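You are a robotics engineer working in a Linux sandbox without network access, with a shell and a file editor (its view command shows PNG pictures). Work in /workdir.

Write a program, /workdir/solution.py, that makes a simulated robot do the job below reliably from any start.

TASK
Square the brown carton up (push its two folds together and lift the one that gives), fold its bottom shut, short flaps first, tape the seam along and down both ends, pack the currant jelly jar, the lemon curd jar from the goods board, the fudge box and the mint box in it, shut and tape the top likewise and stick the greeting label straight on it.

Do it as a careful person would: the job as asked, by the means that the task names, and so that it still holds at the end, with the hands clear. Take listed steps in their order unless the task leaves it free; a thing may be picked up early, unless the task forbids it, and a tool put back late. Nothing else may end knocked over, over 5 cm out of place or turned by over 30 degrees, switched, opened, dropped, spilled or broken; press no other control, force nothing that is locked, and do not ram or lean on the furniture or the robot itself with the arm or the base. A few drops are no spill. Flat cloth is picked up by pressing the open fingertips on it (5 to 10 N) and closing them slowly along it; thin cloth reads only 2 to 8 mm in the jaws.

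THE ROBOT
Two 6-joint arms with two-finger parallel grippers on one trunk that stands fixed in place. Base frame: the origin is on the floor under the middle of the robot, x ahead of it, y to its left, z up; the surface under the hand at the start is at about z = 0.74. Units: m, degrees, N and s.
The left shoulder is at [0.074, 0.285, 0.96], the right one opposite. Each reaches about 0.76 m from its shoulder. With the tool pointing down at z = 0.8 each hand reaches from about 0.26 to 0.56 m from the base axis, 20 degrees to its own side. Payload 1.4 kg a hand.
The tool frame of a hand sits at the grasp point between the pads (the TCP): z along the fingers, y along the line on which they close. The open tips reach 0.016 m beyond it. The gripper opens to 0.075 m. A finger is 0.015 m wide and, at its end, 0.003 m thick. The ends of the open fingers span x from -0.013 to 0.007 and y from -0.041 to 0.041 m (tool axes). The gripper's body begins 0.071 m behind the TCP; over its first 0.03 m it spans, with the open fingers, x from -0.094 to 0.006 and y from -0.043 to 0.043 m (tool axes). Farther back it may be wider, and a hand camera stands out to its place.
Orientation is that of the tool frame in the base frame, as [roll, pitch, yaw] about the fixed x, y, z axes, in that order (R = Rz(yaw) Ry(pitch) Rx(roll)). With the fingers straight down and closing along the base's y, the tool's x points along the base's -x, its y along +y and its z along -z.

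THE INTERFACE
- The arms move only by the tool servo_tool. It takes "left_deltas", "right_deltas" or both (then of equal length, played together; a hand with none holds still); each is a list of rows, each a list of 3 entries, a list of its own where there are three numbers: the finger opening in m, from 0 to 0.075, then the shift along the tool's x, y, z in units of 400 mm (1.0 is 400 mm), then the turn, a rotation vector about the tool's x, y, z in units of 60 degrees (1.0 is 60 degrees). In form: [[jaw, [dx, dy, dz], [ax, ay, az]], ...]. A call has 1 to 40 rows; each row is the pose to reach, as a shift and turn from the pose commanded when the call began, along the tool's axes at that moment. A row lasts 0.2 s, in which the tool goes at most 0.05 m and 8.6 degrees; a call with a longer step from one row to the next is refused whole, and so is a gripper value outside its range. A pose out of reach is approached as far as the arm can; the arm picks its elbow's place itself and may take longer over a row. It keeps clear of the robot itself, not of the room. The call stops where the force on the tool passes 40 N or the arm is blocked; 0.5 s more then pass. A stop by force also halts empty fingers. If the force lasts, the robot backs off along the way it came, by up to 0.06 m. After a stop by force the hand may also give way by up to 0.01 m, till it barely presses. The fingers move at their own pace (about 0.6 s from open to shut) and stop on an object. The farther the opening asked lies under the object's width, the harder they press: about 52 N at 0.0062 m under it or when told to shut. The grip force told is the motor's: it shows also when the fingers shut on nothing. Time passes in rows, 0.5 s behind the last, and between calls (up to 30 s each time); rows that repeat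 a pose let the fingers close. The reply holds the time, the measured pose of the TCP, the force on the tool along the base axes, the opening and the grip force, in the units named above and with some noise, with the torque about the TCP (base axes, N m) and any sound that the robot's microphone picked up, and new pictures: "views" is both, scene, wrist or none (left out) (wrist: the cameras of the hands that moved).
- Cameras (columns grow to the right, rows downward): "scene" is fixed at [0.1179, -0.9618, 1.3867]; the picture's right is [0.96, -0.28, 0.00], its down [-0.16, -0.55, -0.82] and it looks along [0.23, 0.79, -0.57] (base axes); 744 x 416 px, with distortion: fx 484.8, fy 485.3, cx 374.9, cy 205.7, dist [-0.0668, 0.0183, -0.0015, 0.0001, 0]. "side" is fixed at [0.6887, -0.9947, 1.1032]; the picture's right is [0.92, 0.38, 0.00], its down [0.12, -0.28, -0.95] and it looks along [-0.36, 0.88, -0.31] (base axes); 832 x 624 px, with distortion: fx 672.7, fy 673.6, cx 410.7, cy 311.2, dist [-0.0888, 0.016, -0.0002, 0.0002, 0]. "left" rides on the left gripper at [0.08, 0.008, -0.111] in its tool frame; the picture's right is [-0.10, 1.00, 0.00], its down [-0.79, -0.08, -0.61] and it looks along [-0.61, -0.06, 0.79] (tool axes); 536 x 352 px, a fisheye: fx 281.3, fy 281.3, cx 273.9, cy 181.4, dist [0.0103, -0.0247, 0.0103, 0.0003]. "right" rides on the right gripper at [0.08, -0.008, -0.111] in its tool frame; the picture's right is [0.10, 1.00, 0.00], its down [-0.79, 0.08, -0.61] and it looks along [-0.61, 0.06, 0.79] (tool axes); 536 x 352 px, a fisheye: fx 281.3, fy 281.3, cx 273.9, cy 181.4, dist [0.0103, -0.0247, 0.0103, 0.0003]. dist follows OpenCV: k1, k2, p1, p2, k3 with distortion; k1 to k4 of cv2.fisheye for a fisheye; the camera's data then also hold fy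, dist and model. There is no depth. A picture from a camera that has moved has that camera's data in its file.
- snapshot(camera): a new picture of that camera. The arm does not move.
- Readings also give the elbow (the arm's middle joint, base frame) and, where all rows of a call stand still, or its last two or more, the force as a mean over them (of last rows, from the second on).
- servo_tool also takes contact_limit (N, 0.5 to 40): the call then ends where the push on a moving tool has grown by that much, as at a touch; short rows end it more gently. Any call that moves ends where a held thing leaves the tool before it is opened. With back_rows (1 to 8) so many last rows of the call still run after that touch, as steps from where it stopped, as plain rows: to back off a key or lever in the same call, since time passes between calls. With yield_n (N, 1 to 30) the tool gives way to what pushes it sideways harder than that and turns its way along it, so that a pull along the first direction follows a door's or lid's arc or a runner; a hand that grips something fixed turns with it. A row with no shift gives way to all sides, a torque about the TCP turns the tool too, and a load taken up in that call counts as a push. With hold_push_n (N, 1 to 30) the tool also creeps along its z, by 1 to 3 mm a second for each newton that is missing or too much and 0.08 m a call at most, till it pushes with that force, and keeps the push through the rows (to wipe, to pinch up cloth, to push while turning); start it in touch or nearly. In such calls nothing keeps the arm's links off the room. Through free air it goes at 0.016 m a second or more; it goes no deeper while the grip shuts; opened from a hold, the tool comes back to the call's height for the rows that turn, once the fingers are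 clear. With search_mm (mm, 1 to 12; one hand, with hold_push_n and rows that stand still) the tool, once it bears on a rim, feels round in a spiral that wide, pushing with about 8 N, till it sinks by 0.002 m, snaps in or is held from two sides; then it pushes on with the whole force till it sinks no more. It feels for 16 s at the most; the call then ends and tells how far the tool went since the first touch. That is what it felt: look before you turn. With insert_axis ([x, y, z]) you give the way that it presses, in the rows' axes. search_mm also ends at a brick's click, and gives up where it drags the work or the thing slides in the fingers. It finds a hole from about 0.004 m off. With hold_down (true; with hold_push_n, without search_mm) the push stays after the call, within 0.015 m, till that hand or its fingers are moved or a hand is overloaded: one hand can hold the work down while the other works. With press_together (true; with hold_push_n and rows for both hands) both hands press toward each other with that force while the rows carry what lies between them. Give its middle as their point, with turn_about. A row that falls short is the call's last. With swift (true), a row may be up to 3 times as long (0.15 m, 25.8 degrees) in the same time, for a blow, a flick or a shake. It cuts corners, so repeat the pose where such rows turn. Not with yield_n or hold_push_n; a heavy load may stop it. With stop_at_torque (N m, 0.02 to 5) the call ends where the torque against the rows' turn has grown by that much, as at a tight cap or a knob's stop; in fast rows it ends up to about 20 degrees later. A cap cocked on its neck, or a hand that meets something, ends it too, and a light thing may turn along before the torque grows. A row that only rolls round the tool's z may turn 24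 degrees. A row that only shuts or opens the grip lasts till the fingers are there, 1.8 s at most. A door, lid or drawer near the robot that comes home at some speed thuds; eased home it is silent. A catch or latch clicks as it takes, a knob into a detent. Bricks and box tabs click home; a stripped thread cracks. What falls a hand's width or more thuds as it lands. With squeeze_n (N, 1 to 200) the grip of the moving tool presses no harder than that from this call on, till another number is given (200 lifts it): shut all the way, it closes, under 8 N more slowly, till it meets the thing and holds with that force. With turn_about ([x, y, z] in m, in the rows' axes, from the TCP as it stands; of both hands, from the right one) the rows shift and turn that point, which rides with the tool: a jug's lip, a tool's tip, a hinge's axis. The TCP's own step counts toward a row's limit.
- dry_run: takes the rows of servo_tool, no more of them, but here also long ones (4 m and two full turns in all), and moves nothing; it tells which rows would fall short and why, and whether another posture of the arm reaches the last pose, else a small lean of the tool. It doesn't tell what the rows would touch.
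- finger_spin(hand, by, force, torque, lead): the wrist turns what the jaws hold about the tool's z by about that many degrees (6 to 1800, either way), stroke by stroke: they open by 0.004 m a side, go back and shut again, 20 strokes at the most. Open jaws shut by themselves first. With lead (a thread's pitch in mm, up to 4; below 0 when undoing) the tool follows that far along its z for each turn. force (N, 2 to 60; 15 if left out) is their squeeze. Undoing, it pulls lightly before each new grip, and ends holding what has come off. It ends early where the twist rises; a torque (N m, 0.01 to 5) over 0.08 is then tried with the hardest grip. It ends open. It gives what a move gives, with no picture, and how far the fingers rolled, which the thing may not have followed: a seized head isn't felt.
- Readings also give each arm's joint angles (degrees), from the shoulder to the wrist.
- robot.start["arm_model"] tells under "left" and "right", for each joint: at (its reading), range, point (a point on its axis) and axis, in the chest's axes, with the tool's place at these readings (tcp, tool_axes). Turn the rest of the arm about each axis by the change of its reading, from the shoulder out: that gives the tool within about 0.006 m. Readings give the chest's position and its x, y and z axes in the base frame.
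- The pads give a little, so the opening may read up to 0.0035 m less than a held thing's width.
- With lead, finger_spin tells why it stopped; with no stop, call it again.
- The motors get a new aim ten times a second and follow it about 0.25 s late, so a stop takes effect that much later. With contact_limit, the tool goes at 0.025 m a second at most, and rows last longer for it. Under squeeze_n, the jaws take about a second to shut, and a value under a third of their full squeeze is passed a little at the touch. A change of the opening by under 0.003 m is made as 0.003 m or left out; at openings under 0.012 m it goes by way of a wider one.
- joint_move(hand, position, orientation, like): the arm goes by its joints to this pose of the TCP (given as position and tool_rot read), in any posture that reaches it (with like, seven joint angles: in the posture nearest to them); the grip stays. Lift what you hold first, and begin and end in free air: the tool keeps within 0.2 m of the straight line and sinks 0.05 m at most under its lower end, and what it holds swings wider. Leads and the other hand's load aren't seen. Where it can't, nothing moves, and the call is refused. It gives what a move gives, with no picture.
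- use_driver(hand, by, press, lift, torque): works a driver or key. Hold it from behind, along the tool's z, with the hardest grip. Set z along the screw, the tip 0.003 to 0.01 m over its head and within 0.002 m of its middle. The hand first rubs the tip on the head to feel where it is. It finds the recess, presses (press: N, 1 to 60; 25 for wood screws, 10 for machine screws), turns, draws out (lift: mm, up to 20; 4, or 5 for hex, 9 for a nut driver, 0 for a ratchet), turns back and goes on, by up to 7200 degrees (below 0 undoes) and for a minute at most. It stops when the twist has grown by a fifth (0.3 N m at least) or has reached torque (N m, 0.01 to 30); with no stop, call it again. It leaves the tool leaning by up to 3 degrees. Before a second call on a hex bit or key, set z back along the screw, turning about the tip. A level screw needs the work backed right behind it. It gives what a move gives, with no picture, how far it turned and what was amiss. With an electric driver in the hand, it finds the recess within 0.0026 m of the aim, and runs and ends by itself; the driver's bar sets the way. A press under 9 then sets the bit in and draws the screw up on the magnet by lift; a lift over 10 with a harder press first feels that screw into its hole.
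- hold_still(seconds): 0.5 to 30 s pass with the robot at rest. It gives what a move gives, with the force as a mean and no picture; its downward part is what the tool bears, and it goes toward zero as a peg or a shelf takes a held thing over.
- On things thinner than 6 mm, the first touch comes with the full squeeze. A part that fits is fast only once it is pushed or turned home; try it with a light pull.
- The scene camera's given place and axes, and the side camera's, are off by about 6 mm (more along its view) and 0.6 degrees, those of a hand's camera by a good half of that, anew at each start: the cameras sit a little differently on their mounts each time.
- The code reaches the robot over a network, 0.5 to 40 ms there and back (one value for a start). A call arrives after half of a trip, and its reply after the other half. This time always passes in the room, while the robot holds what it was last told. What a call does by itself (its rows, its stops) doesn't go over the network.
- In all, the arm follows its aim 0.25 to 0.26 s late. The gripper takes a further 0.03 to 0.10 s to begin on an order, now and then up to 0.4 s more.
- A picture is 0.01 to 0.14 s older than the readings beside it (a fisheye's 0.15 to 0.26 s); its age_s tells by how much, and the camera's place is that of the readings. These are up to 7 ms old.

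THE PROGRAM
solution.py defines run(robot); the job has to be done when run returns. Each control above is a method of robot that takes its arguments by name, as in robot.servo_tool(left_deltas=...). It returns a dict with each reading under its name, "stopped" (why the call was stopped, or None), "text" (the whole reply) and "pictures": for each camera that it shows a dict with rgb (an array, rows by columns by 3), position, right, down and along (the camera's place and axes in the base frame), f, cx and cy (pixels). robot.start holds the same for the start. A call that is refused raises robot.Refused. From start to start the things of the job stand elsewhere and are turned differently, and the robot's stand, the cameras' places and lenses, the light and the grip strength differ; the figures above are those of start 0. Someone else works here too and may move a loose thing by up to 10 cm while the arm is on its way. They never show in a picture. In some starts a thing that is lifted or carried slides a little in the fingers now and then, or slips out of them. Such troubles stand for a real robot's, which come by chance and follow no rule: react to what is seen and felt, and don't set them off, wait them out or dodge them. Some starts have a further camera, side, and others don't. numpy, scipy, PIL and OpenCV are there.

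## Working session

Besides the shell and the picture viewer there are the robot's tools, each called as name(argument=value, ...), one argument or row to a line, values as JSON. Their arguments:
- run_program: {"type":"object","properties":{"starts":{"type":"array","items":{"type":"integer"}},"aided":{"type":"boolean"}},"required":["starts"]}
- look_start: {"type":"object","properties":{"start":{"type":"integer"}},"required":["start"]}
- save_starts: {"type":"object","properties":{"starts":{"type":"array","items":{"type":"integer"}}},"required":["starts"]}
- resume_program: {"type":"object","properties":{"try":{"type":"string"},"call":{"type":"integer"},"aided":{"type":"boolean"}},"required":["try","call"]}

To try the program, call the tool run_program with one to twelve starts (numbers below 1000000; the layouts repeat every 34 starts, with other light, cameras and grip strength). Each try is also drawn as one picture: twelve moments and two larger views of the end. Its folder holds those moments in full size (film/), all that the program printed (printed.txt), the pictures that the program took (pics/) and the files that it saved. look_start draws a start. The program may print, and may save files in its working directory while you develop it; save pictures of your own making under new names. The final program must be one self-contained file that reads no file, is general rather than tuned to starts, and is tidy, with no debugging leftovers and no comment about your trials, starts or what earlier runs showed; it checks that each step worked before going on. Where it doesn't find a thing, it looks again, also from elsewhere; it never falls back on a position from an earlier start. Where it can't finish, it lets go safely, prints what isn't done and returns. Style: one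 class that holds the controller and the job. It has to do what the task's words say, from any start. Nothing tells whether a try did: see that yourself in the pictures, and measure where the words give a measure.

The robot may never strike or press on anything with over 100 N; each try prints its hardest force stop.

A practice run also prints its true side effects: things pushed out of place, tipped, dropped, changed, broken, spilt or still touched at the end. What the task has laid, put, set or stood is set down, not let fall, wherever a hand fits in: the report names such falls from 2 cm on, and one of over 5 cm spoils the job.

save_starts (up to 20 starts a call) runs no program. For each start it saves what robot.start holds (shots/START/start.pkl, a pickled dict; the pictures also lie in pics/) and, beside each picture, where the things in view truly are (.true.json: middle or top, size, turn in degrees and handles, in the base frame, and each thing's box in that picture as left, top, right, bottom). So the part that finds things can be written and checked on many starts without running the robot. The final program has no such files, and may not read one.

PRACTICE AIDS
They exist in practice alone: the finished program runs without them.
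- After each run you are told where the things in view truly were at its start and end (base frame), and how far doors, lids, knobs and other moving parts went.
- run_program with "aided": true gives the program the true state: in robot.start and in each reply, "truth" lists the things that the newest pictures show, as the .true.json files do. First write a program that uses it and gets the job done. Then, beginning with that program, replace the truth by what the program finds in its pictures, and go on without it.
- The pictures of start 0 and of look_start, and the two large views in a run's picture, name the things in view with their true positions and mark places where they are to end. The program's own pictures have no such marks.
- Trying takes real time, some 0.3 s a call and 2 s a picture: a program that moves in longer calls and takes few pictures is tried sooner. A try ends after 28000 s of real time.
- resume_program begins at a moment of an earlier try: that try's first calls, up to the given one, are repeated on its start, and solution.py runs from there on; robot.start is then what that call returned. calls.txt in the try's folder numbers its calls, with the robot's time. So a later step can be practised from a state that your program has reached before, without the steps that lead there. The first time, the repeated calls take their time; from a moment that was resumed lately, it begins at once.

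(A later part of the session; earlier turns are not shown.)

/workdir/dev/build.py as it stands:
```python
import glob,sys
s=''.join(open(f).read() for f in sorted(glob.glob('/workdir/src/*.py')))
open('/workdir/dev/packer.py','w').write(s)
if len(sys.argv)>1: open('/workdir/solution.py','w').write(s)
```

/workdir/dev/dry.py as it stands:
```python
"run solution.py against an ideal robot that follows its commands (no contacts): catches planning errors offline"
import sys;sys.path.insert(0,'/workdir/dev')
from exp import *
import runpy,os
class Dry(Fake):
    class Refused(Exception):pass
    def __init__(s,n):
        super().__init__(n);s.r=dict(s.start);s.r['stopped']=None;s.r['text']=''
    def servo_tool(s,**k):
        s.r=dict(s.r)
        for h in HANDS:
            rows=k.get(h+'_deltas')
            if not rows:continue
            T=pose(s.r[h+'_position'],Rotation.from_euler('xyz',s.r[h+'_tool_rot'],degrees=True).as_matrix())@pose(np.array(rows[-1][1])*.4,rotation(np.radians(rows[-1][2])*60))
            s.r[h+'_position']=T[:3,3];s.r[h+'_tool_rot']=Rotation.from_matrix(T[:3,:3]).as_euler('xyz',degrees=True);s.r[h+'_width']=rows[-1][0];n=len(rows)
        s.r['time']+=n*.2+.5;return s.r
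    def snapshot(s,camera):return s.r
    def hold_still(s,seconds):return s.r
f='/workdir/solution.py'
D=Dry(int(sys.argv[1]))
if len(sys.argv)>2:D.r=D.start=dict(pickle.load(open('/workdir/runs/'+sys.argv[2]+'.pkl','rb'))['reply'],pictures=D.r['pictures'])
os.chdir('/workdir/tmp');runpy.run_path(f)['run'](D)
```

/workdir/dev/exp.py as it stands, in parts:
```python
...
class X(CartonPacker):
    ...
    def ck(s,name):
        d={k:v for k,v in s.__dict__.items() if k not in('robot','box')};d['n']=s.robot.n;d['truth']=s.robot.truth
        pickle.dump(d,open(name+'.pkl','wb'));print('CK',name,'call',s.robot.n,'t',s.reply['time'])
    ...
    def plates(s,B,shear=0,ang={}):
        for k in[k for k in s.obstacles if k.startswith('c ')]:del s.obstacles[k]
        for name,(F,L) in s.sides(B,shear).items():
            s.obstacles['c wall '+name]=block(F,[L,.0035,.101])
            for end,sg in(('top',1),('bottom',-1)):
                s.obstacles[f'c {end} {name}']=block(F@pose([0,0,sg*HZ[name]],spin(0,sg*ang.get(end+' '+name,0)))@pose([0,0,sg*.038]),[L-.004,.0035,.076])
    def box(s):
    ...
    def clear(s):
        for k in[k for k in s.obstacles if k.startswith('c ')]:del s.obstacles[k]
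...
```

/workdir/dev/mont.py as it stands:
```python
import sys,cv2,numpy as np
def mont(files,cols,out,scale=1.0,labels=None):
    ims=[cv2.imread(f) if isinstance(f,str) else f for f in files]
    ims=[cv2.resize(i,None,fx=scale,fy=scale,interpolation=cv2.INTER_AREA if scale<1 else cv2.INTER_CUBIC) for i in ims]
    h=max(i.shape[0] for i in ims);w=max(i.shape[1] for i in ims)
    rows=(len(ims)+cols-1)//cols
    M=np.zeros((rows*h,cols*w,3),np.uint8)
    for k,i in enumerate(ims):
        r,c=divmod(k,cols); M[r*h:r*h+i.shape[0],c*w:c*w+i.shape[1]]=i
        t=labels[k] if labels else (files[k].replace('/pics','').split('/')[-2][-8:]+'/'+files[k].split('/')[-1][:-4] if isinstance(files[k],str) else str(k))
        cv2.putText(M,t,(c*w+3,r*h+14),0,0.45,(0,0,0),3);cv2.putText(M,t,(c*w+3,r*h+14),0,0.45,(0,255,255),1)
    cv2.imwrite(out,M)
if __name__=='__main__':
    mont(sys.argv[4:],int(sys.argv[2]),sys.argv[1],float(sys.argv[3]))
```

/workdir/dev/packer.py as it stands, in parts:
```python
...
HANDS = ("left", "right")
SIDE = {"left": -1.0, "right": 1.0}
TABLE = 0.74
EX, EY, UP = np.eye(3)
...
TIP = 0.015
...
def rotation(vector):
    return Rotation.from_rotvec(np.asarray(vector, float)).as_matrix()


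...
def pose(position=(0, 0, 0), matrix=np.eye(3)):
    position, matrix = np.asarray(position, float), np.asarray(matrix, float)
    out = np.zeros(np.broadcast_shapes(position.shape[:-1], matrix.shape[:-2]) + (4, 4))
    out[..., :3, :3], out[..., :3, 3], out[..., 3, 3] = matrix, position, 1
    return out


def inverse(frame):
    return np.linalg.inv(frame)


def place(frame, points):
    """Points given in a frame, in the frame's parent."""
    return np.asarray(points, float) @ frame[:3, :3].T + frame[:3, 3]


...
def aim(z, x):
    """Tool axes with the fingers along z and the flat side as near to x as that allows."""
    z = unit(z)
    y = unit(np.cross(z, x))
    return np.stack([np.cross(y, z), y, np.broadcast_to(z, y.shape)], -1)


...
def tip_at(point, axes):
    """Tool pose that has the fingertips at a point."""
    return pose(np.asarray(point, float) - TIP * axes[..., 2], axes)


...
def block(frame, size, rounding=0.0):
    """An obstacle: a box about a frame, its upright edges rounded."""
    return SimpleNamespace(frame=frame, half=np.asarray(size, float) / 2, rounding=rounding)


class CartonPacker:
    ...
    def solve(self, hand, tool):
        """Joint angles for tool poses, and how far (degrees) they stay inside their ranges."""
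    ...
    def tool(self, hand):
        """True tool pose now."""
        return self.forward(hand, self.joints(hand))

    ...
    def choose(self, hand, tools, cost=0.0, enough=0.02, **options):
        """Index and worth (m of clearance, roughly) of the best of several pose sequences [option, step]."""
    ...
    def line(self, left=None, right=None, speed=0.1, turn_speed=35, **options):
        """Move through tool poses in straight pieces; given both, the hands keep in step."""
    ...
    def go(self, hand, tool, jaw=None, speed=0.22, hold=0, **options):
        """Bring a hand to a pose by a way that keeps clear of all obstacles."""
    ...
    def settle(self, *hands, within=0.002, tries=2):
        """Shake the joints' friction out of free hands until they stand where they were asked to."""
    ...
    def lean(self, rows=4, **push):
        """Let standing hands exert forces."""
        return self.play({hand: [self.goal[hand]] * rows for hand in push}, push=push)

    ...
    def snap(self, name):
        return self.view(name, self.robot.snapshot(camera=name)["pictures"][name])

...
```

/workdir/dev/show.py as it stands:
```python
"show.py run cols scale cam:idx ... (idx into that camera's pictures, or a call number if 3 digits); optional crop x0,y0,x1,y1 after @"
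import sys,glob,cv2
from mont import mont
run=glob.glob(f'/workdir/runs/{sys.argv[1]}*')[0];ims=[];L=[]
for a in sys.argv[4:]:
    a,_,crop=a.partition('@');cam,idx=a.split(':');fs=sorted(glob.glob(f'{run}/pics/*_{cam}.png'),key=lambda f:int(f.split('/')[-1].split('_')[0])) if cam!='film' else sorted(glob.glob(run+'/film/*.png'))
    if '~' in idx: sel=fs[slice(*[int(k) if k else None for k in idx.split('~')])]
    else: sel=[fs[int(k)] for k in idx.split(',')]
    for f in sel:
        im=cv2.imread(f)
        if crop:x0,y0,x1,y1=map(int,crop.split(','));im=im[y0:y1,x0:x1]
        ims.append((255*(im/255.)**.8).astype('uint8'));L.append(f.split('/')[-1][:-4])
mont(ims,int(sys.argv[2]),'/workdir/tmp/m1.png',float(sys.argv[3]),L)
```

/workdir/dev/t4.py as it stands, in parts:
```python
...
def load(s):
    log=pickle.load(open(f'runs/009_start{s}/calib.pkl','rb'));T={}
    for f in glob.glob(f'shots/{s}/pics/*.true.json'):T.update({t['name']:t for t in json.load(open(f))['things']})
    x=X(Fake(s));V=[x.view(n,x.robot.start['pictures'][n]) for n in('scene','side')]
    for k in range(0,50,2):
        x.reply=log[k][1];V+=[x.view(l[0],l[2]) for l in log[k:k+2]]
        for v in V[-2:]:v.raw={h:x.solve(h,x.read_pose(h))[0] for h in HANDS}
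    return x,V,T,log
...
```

```bash
cd /workdir; cat > solution.py <<'E'
import sys;sys.path.insert(0,'/workdir/dev')
from exp import *
def stage(b,B,pivot,edge,carry,yaw=0):
    "quarter turn away from the robot; pivot and edge in (far, up) from the carton's middle"
    m=B[:3,0];far=np.cross(m,UP);c=B[:3,3]+pivot[0]*far+pivot[1]*UP
    d=np.array(edge)-pivot;top=TABLE+np.hypot(*d)+.012;end=TABLE+d[0]
    way=[c,np.r_[c[:2],top]+(carry-.05)*far*.5,np.r_[c[:2],top]+(carry-.05)*far,np.r_[c[:2],(top+end)/2]+carry*far,np.r_[c[:2],end-.002]+carry*far]
    keep=dict(b.obstacles);b.clear();R={}
    for h in HANDS:
        n=SIDE[h]*m;g=np.array(np.meshgrid(np.arange(-90,91,7.5),[1,-1],indexing='ij')).reshape(2,-1)
        t=np.cos(np.radians(g[0]))[:,None]*-UP+np.sin(np.radians(g[0]))[:,None]*far
        Rs=aim(.67*n+.74*t,g[1][:,None]*np.cross(t,n));T=np.stack([tip_at(p-.11*n,Rs) for p in way],1)
        i,v=b.choose(h,T,0,enough=.012,jaw=0,skip=14,other=False,extra=[block(pose(c,aim(UP,n)),[.216,.5,.6])]);R[h]=Rs[i];print(h,g[:,i],round(v,4),b.solve(h,T[i])[1].round())
    b.obstacles=keep
    T=lambda ps,gap=0:{h:[tip_at(p-SIDE[h]*(.11+gap)*m,R[h]) for p in ps] for h in HANDS}
    def hinge(t):
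        b.snap('side');b.box();print(t,*[(place(inverse(b.B)@b.tool(h),[0,0,TIP])*1e3).round().tolist() for h in HANDS],'theta',np.degrees(np.arctan2(-b.B[:3,2]@far,-b.B[2,2])).round())
    for h in HANDS:b.go(h,T([c],.018)[h][0],0)
    b.settle(*HANDS);b.line(**T([c]),speed=.02);b.lean(left=-8*m,right=8*m);hinge('pinch')
    for k in range(1,5):b.line(**T(way[k:k+1]),speed=.04,push={h:8*SIDE[h]*m+.5*UP*(k<3) for h in HANDS});hinge(k)
    b.lean(left=0*m,right=0*m);b.line(**T(way[-1:],.018),speed=.04);hinge('free')
    turn=rotation(np.radians(90)*np.cross(UP,far));return pose(way[-1]+.002*UP+turn@(B[:3,3]-c),turn@B[:3,:3])
def run(robot):
    b=X(robot,'053_start3/taped')
    B=stage(b,b.B,np.array([-.045,.015]),[.0785,-.127],.08);print(B[:3,3]);b.ck('side');b.B=B;b.plates(B,0,b.ang)
    B=stage(b,B,np.array([-.04,.022]),[.0528,-.0785],.04);print(B[:3,3]);b.ck('up')
E
python3 dev/dry.py 3 053_start3/taped 2>&1|grep -E "^no|Err|Unf|^left|^right"
```

```text
left [-37.5  -1. ] 0.012 [29. 26. 24. 17. 17.]
right [60. -1.] -0.0642 [10. 10. 10. 10. 10.]
left [-37.5  -1. ] 0.012 [25. 26. 26. 19. 19.]
right [52.5 -1. ] -0.0337 [15. 15. 15. 15. 15.]
```

```bash
cd /workdir; sed -i 's/extra=\[block(pose(c,aim(UP,n)),\[.216,.5,.6\])\]/extra=[block(pose(c+.04*far,aim(UP,n)),[.216,.3,.26])]/' solution.py
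python3 dev/dry.py 3 053_start3/taped 2>&1|grep -E "^no|Err|Unf|^left|^right"
```

```text
left [-37.5  -1. ] 0.012 [29. 26. 24. 17. 17.]
right [45. -1.] 0.012 [20. 19. 19. 19. 19.]
left [-37.5  -1. ] 0.012 [25. 26. 26. 19. 19.]
right [22.5 -1. ] 0.012 [19. 11. 11. 11. 17.]
```

resume_program(
  try="053_start3",
  call=236,
  aided=true,
)

```text
start 3: the program ran to its end; ended at 466 s after 35 calls; force stops 0; side effects: none; picture: runs/064_start3/film.png
truly, at the start (base frame, m): brown carton middle [0.469, -0.156, 0.742], turned -86.0 degrees; currant jelly jar middle [0.5, 0.061, 0.784], turned 170.0 degrees; brown carton inside top [0.425, -0.159, 0.818], turned -86.0 degrees; lemon curd jar middle [0.411, 0.077, 0.784], turned 170.0 degrees; fudge box middle [0.516, 0.155, 0.769], turned 170.0 degrees; mint box middle [0.427, 0.17, 0.769], turned 170.0 degrees; greeting label middle [0.71, 0.081, 0.815], turned -79.0 degrees; brown carton left bottom flap middle [0.382, -0.132, 0.748], turned to 0.0 degrees (shut 90.0, open 0.0); brown carton front bottom flap middle [0.38, -0.162, 0.742], turned to 0.0 degrees (shut 90.0, open 0.0); brown carton left wall middle [0.467, -0.126, 0.748], turned to 2.0 degrees (shut 90.0, open 0.0); brown carton back bottom flap middle [0.391, -0.312, 0.751], turned to 0.0 degrees (shut 90.0, open 0.0); brown carton right bottom flap middle [0.397, -0.341, 0.744], turned to -0.0 degrees (shut 90.0, open 0.0); brown carton left top flap middle [0.552, -0.12, 0.748], turned to 0.0 degrees (shut 90.0, open 0.0); goods board middle [0.463, 0.115, 0.744], turned 170.0 degrees; brown carton back wall middle [0.479, -0.305, 0.751], turned to 178.0 degrees (shut 90.0, open 0.0); brown carton front top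 flap middle [0.558, -0.15, 0.742], turned to 0.0 degrees (shut 90.0, open 0.0)
truly, at the end (base frame, m): brown carton middle [0.374, -0.198, 0.792], turned 108.0 degrees; currant jelly jar middle [0.5, 0.061, 0.784], turned 170.0 degrees; lemon curd jar middle [0.411, 0.077, 0.784], turned 170.0 degrees; fudge box middle [0.516, 0.155, 0.769], turned 170.0 degrees; mint box middle [0.427, 0.17, 0.769], turned 170.0 degrees; greeting label middle [0.71, 0.081, 0.815], turned -79.0 degrees; brown carton left top flap middle [0.479, -0.274, 0.877], turned to 1.3 degrees (shut 90.0, open 0.0); brown carton right top flap middle [0.415, -0.073, 0.877], turned to 1.5 degrees (shut 90.0, open 0.0); brown carton right wall middle [0.414, -0.072, 0.792], turned to 88.6 degrees (shut 90.0, open 0.0); brown carton left wall middle [0.479, -0.275, 0.792], turned to 88.6 degrees (shut 90.0, open 0.0); brown carton right bottom flap middle [0.427, -0.108, 0.745], turned to 89.8 degrees (shut 90.0, open 0.0); brown carton left bottom flap middle [0.467, -0.239, 0.745], turned to 89.8 degrees (shut 90.0, open 0.0); brown carton back top flap middle [0.519, -0.149, 0.881], turned to 0.4 degrees (shut 90.0, open 0.0); brown carton back wall middle [0.519, -0.149, 0.792], turned to 91.4 degrees (shut 90.0, open 0.0); brown carton front top flap middle [0.375, -0.198, 0.881], turned to 1.3 degrees (shut 90.0, open 0.0); brown carton back bottom flap middle [0.483, -0.16, 0.742], turned to 90.0 degrees (shut 90.0, open 0.0)
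truly, parts that move: brown carton left bottom flap turns from 90 (shut) to 0 (open) degrees: 0 at the start, 0 to 89.9 on the way, 89.8 at the end; brown carton front bottom flap turns from 90 (shut) to 0 (open) degrees: 0 at the start, 0 to 90.2 on the way, 90.2 at the end; brown carton left wall turns from 90 (shut) to 0 (open) degrees: 2 at the start, 2 to 88.6 on the way, 88.6 at the end; brown carton back bottom flap turns from 90 (shut) to 0 (open) degrees: 0 at the start, 0 to 90.2 on the way, 90 at the end; brown carton right bottom flap turns from 90 (shut) to 0 (open) degrees: -0 at the start, -0 to 89.9 on the way, 89.8 at the end; brown carton left top flap turns from 90 (shut) to 0 (open) degrees: 0 at the start, 0 to 1.3 on the way, 1.3 at the end; brown carton back wall turns from 90 (shut) to 0 (open) degrees: 178 at the start, 91.4 to 178 on the way, 91.4 at the end; brown carton front top flap turns from 90 (shut) to 0 (open) degrees: 0 at the start, 0 to 1.3 on the way, 1.3 at the end
left [-37.5  -1. ] 0.012 [29. 26. 24. 17. 17.]
right [45. -1.] 0.012 [20. 19. 19. 19. 19.]
box [ 0.44  -0.177  0.867] x [-0.36  0.93  0.  ] z [-0.  0. -1.] shear 1.4 res 0.001
pinch [111.0, -47.0, -14.0] [-109.0, -47.0, -11.0] theta 0.0
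box [ 0.45  -0.18   0.914] x [-0.33  0.94  0.02] z [-0.39 -0.11 -0.92] shear 1.4 res 0.0009
1 [111.0, -47.0, -12.0] [-109.0, -44.0, -9.0] theta 24.0
box [ 0.457 -0.176  0.912] x [-0.33  0.94  0.05] z [-0.6  -0.16 -0.78] shear 1.4 res 0.0011
2 [111.0, -47.0, -9.0] [-109.0, -42.0, -8.0] theta 38.0
box [ 0.495 -0.162  0.873] x [-0.32  0.95  0.02] z [-0.77 -0.25 -0.59] shear 1.4 res 0.0012
3 [110.0, -44.0, -7.0] [-109.0, -38.0, -7.0] theta 54.0
box [ 0.476 -0.165  0.829] x [-0.33  0.94  0.01] z [-0.94 -0.33 -0.1 ] shear 1.4 res 0.0011
4 [110.0, -41.0, -5.0] [-109.0, -34.0, -2.0] theta 84.0
box [ 0.471 -0.164  0.819] x [-0.34  0.94 -0.  ] z [-0.94 -0.34  0.  ] shear 1.4 res 0.0012
free [127.0, -41.0, 1.0] [-128.0, -44.0, -2.0] theta 90.0
[ 0.4582 -0.1685  0.8185]
CK side call 253 t 447.9
left [-37.5  -1. ] 0.012 [25. 26. 26. 19. 19.]
right [22.5 -1. ] 0.012 [19. 11. 11. 11. 17.]
box [ 0.473 -0.165  0.819] x [-0.34  0.94  0.  ] z [-0.94 -0.34 -0.  ] shear 1.4 res 0.0009
pinch [110.0, -24.0, 57.0] [-110.0, -18.0, 54.0] theta 90.0
box [ 0.432 -0.185  0.838] x [-0.31  0.95  0.04] z [-0.46 -0.18  0.87] shear 1.4 res 0.0009
1 [111.0, -15.0, 55.0] [-108.0, -15.0, 49.0] theta 151.0
box [ 0.428 -0.187  0.838] x [-0.3   0.95  0.03] z [-0.46 -0.18  0.87] shear 1.4 res 0.0011
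2 [111.0, -15.0, 55.0] [-108.0, -15.0, 49.0] theta 151.0
box [ 0.465 -0.172  0.815] x [-0.31  0.95  0.02] z [-0.28 -0.11  0.95] shear 1.4 res 0.0011
3 [110.0, -12.0, 53.0] [-109.0, -15.0, 47.0] theta 163.0
box [ 0.448 -0.177  0.792] x [-0.29  0.96 -0.  ] z [-0.  0.  1.] shear 1.4 res 0.0008
4 [109.0, -11.0, 51.0] [-110.0, -18.0, 40.0] theta 180.0
box [ 0.447 -0.174  0.792] x [-0.3   0.95 -0.  ] z [-0. -0.  1.] shear 1.4 res 0.0008
free [128.0, -7.0, 37.0] [-128.0, -20.0, 42.0] theta 180.0
[ 0.4377 -0.1763  0.7928]
CK up call 271 t 466.4
```

```bash
cd /workdir/dev; rm -f ../tmp/m1.png; python3 show.py 064 4 .6 side:-12~@150,150,750,560
```

```text
(no output)
```

View /workdir/tmp/m1.png

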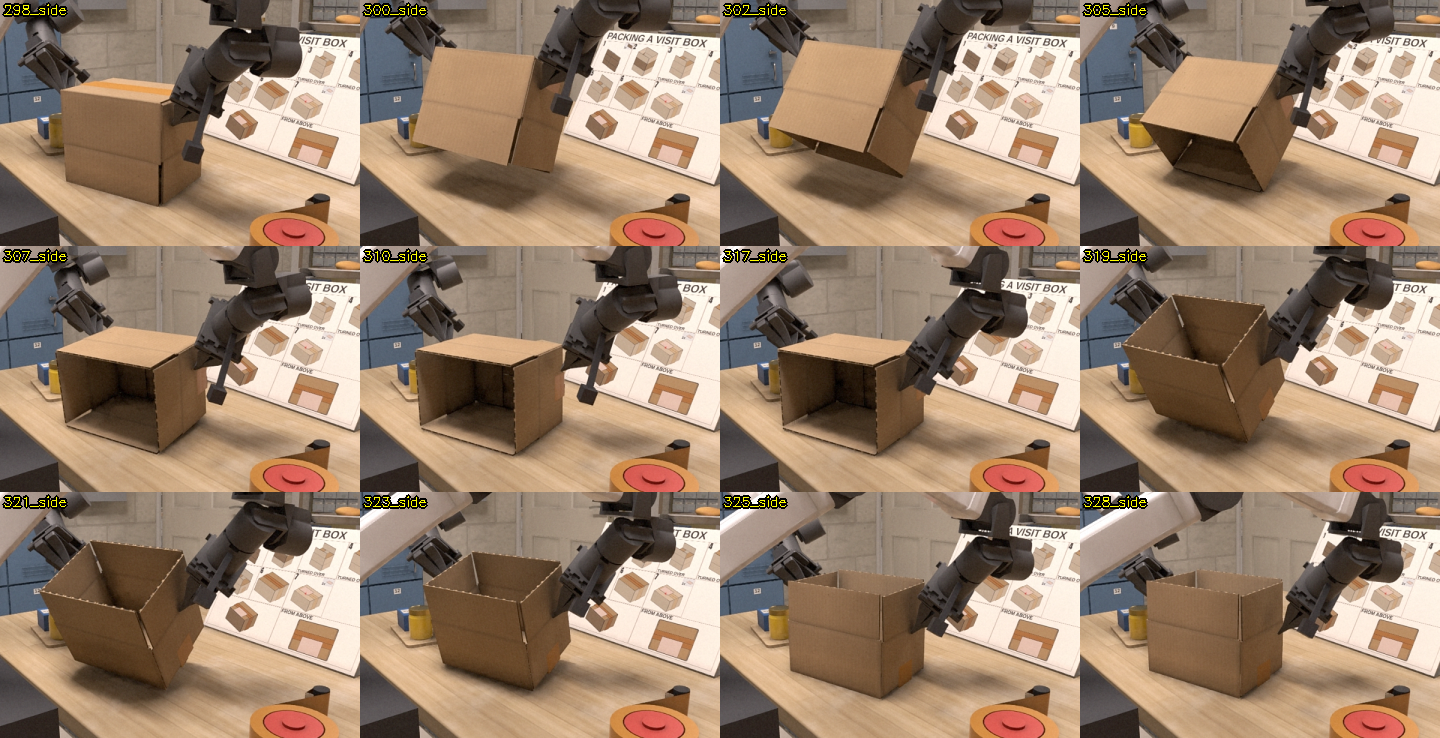

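```bash
cd /workdir; cat dev/lay.py; python3 dev/lay.py
```

```text
import json,glob,numpy as np
def truth(s):
    T={}
    for f in glob.glob(f'/workdir/shots/{s}/pics/*.true.json'):T.update({t['name']:t for t in json.load(open(f))['things']})
    return T
if __name__=='__main__':
  for s in range(34):
    T=truth(s);g=lambda n:(f"{T[n]['centre'][0]:.2f} {T[n]['centre'][1]:5.2f} {T[n]['yaw']:5.0f}" if n in T else ' '*16)
    print(f'{s:2d}',g('brown carton'),'|',g('goods board'),'|',g('red tape gun'),'|',g('greeting label'),[k for k in T if not any(w in k for w in('carton','jar','box','goods','gun','label'))])
 0 0.39 -0.29  -108 | 0.28  0.00   -64 |                  | 0.55  0.00   -98 []
 1 0.46 -0.17   -98 |                  |                  | 0.65  0.11   -83 []
 2 0.47 -0.22   -98 | 0.46  0.10   -90 |                  | 0.64  0.07  -111 []
 3 0.47 -0.16   -86 | 0.46  0.12   170 |                  | 0.71  0.08   -79 []
 4 0.41 -0.19  -105 | 0.35  0.11   136 |                  | 0.59  0.09  -100 []
 5 0.47 -0.19  -101 | 0.42  0.12   115 |                  | 0.60  0.10   -92 []
 6 0.38 -0.15   -81 |                  |                  | 0.59  0.10   -87 []
 7                  | 0.45  0.14   100 |                  | 0.71  0.13   -83 []
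 8 0.50 -0.07   -99 | 0.39  0.18     7 |                  | 0.68  0.12   -78 []
 9 0.45 -0.25  -107 | 0.30 -0.01    87 |                  | 0.54  0.03  -120 []
10 0.57 -0.22  -118 | 0.50  0.12    26 |                  | 0.74  0.05   -89 []
11 0.47 -0.18   -63 | 0.49  0.09    97 |                  | 0.66  0.02   -72 []
12 0.47 -0.23   -72 | 0.42  0.06   138 |                  | 0.67  0.03   -86 []
13 0.40 -0.18   -68 | 0.32  0.10   -16 |                  | 0.55  0.07  -111 []
14 0.47 -0.20   -95 |                  |                  | 0.58  0.06   -97 []
15 0.43 -0.24   -83 |                  |                  | 0.59 -0.02   -90 []
16 0.39 -0.03   -87 | 0.31  0.23   -18 |                  | 0.56  0.19   -84 []
17 0.40 -0.24  -120 |                  |                  | 0.59  0.05   -89 []
18 0.40 -0.11   161 | 0.30  0.20   109 |                  | 0.57  0.21  -103 []
19 0.40 -0.18  -106 | 0.39  0.09   -76 |                  | 0.63  0.11   -91 []
20 0.35 -0.16   -65 | 0.31  0.09   173 |                  | 0.52  0.08   -65 []
21 0.39 -0.08   -75 | 0.33  0.19   -88 |                  | 0.54  0.19  -100 []
22 0.51 -0.13   -83 |                  |                  | 0.64  0.17  -111 []
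23 0.50 -0.15   -68 |                  |                  | 0.69  0.09   -79 []
24 0.36 -0.16   -88 | 0.37  0.16   129 |                  | 0.56  0.11   -76 []
25 0.39 -0.27  -100 | 0.34  0.04    35 |                  | 0.57 -0.01   -78 []
26 0.37 -0.09   -62 | 0.26  0.20  -175 |                  | 0.51  0.16   -94 []
27 0.48 -0.18   -99 |                  |                  | 0.61  0.10   -98 []
28 0.44 -0.17  -107 | 0.34  0.11   -39 |                  | 0.55  0.08   -98 []
29 0.50 -0.21   -95 |                  |                  | 0.63  0.04   -75 []
30 0.49 -0.06   -94 | 0.41  0.26  -112 |                  | 0.63  0.22   -93 []
31 0.53 -0.10   -98 |                  |                  | 0.75  0.13   -87 []
32 0.46 -0.05  -110 | 0.52  0.23     3 |                  | 0.69  0.21   -82 []
33 0.45 -0.22   -78 |                  |                  | 0.64  0.06   -89 []
```

View /workdir/start0/pics/000_scene.png

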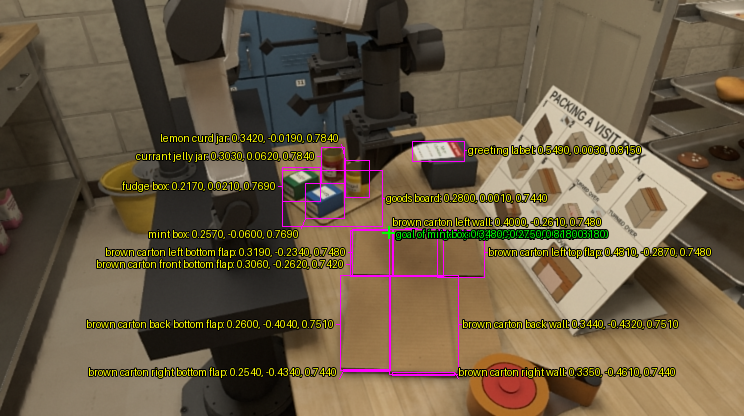

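View /workdir/start0/pics/000_side.png

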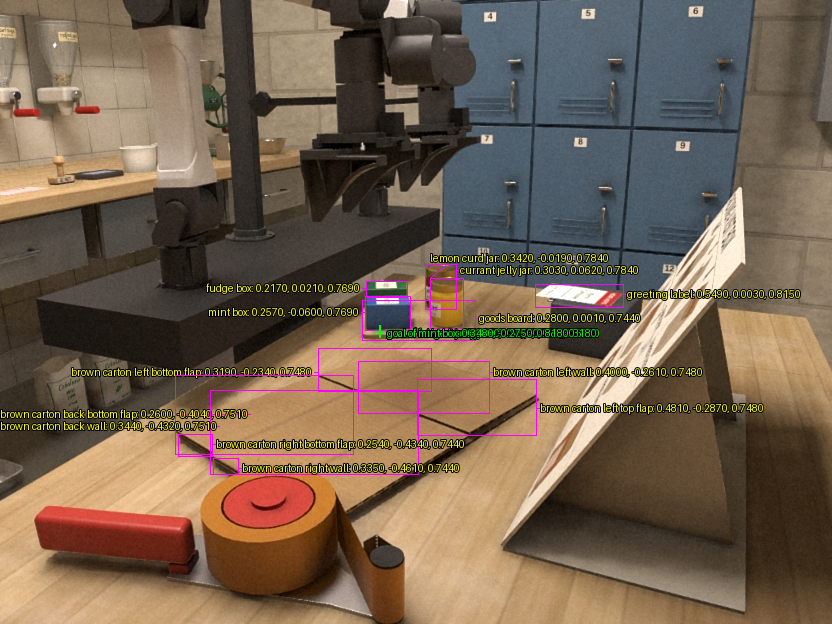

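```bash
cd /workdir; python3 - <<'E'
import json,glob,cv2,sys
sys.path.insert(0,'dev')
from mont import mont
ims=[];L=[]
for s in (0,3,12,16,20,26):
  for c in('side','scene','left'):
    for f in glob.glob(f'shots/{s}/pics/*_{c}.true.json'):
        for t in json.load(open(f))['things']:
            if 'label' in t['name']:
                if s==3:print(c,t)
                b=t.get('box') or t.get('picture_box') or [v for k,v in t.items() if 'box' in k][0]
                im=cv2.imread(f.replace('.true.json','.png'));cx,cy=(b[0]+b[2])//2,(b[1]+b[3])//2+15
                x0,y0=max(int(cx)-80,0),max(int(cy)-60,0);ims.append(cv2.resize(im[y0:y0+120,x0:x0+160],(480,360),interpolation=cv2.INTER_CUBIC));L.append(f'{s}{c}')
mont(ims[:9],3,'tmp/m1.png',1,L[:9])
E
```

```text
side {'name': 'greeting label', 'centre': [0.71, 0.081, 0.815], 'size': [0.076, 0.114, 0.0], 'yaw': -79.0, 'tilt': 0, 'foot_top_z': [0.814, 0.816], 'box': [375, 308, 454, 327]}
scene {'name': 'greeting label', 'centre': [0.71, 0.081, 0.815], 'size': [0.076, 0.114, 0.0], 'yaw': -79.0, 'tilt': 0, 'foot_top_z': [0.814, 0.816], 'box': [393, 105, 445, 145]}
left {'name': 'greeting label', 'centre': [0.71, 0.081, 0.815], 'size': [0.076, 0.114, 0.0], 'yaw': -79.0, 'tilt': 0, 'foot_top_z': [0.814, 0.816]}Traceback (most recent call last):
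  File "<stdin>", line 11, in <module>
IndexError: list index out of range
```

View /workdir/tmp/m1.png

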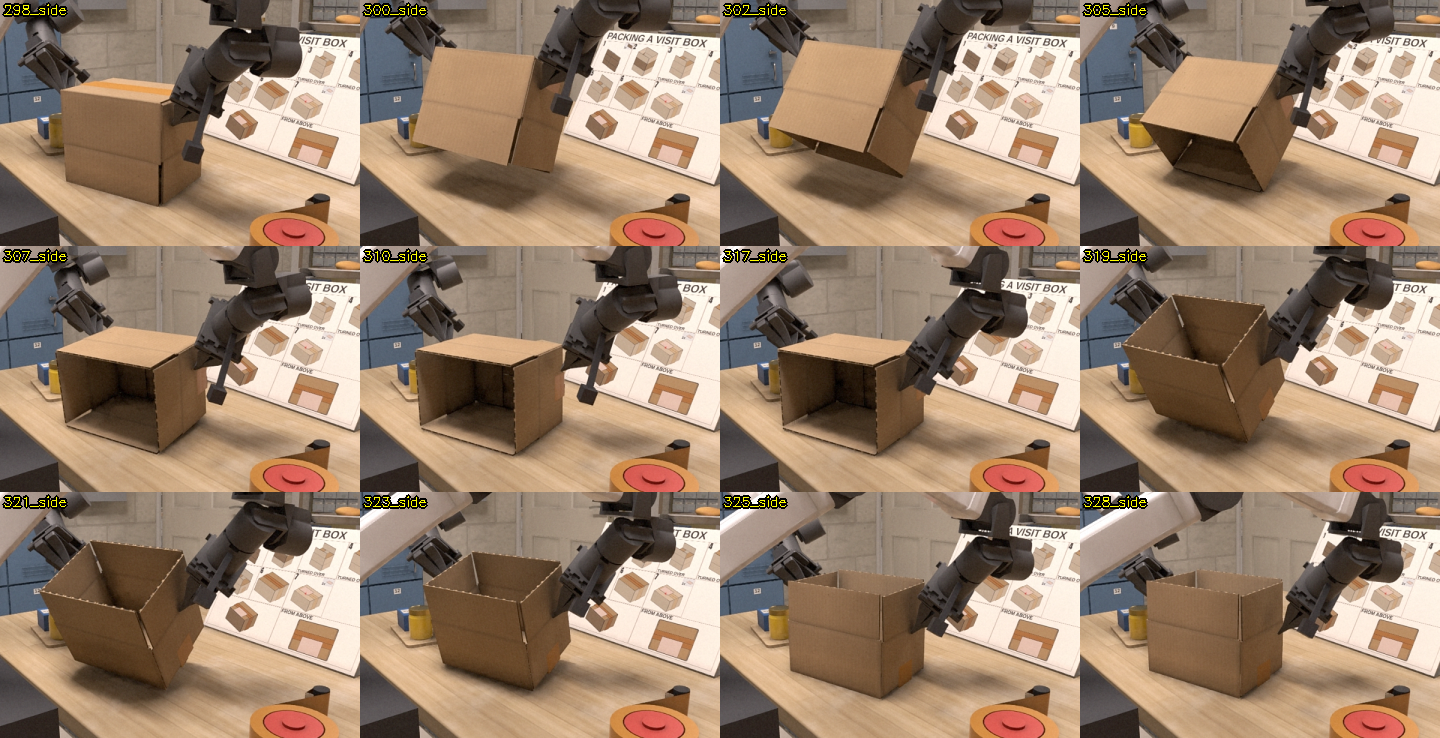

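```bash
cd /workdir; rm tmp/m1.png; python3 - <<'E'
import json,glob,cv2,sys
sys.path.insert(0,'dev')
from mont import mont
ims=[];L=[]
for s in (0,3,12,16,20,26):
  for c in('side','scene'):
    for f in glob.glob(f'shots/{s}/pics/*_{c}.true.json'):
        for t in json.load(open(f))['things']:
            if 'label' in t['name'] and 'box' in t:
                b=t['box']
                im=cv2.imread(f.replace('.true.json','.png'));cx,cy=(b[0]+b[2])//2,(b[1]+b[3])//2+15
                x0,y0=max(int(cx)-80,0),max(int(cy)-60,0);ims.append(cv2.resize((255*(im[y0:y0+120,x0:x0+160]/255.)**.6).astype('uint8'),(480,360),interpolation=cv2.INTER_CUBIC));L.append(f'{s}{c}')
mont(ims[:6],3,'tmp/m1.png',1,L[:6])
E
```

```text
(no output)
```

View /workdir/tmp/m1.png

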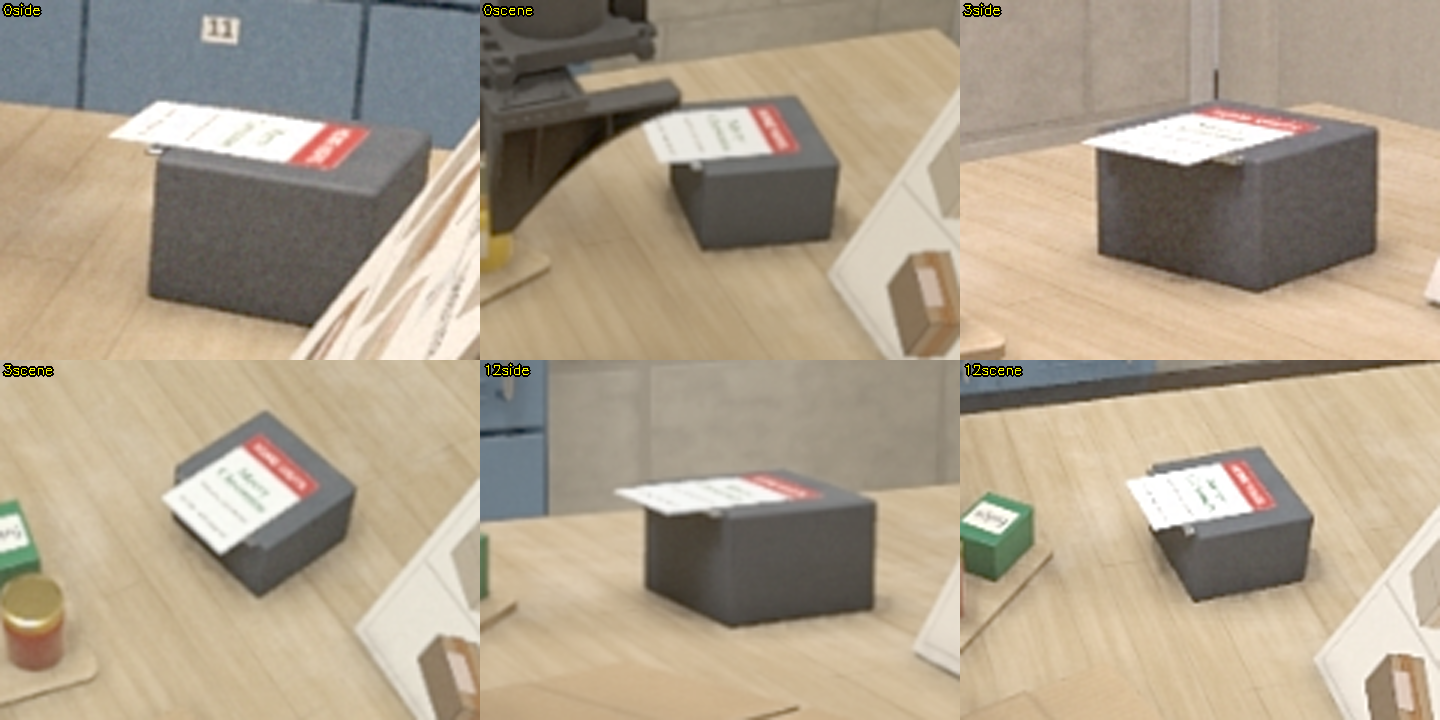

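```bash
cd /workdir; rm tmp/m1.png; python3 - <<'E'
import json,glob,cv2,sys
sys.path.insert(0,'dev')
from mont import mont
ims=[];L=[]
for s,c in ((3,'side'),(3,'scene'),(12,'scene'),(16,'scene'),(20,'scene'),(26,'scene')):
    f=glob.glob(f'shots/{s}/pics/*_{c}.png')[0];im=cv2.imread(f)
    im=im[230:500,500:830] if c=='side' else im[60:360,430:744]
    ims.append(cv2.resize(im,(560,500),interpolation=cv2.INTER_CUBIC));L.append(f'{s}{c}')
mont(ims,3,'tmp/m1.png',1,L)
E
ls runs/009_start3/pics | head -40 | tr '\n' ' '
```

```text
000_left.json 000_left.png 000_right.json 000_right.png 000_scene.json 000_scene.png 000_side.json 000_side.png 001_left.json 001_left.png 001_right.json 001_right.png 003_left.json 003_left.png 003_right.json 003_right.png 004_left.json 004_left.png 004_right.json 004_right.png 006_left.json 006_left.png 006_right.json 006_right.png 008_left.json 008_left.png 008_right.json 008_right.png 009_left.json 009_left.png 009_right.json 009_right.png 011_left.json 011_left.png 011_right.json 011_right.png 012_left.json 012_left.png 012_right.json 012_right.png 
```

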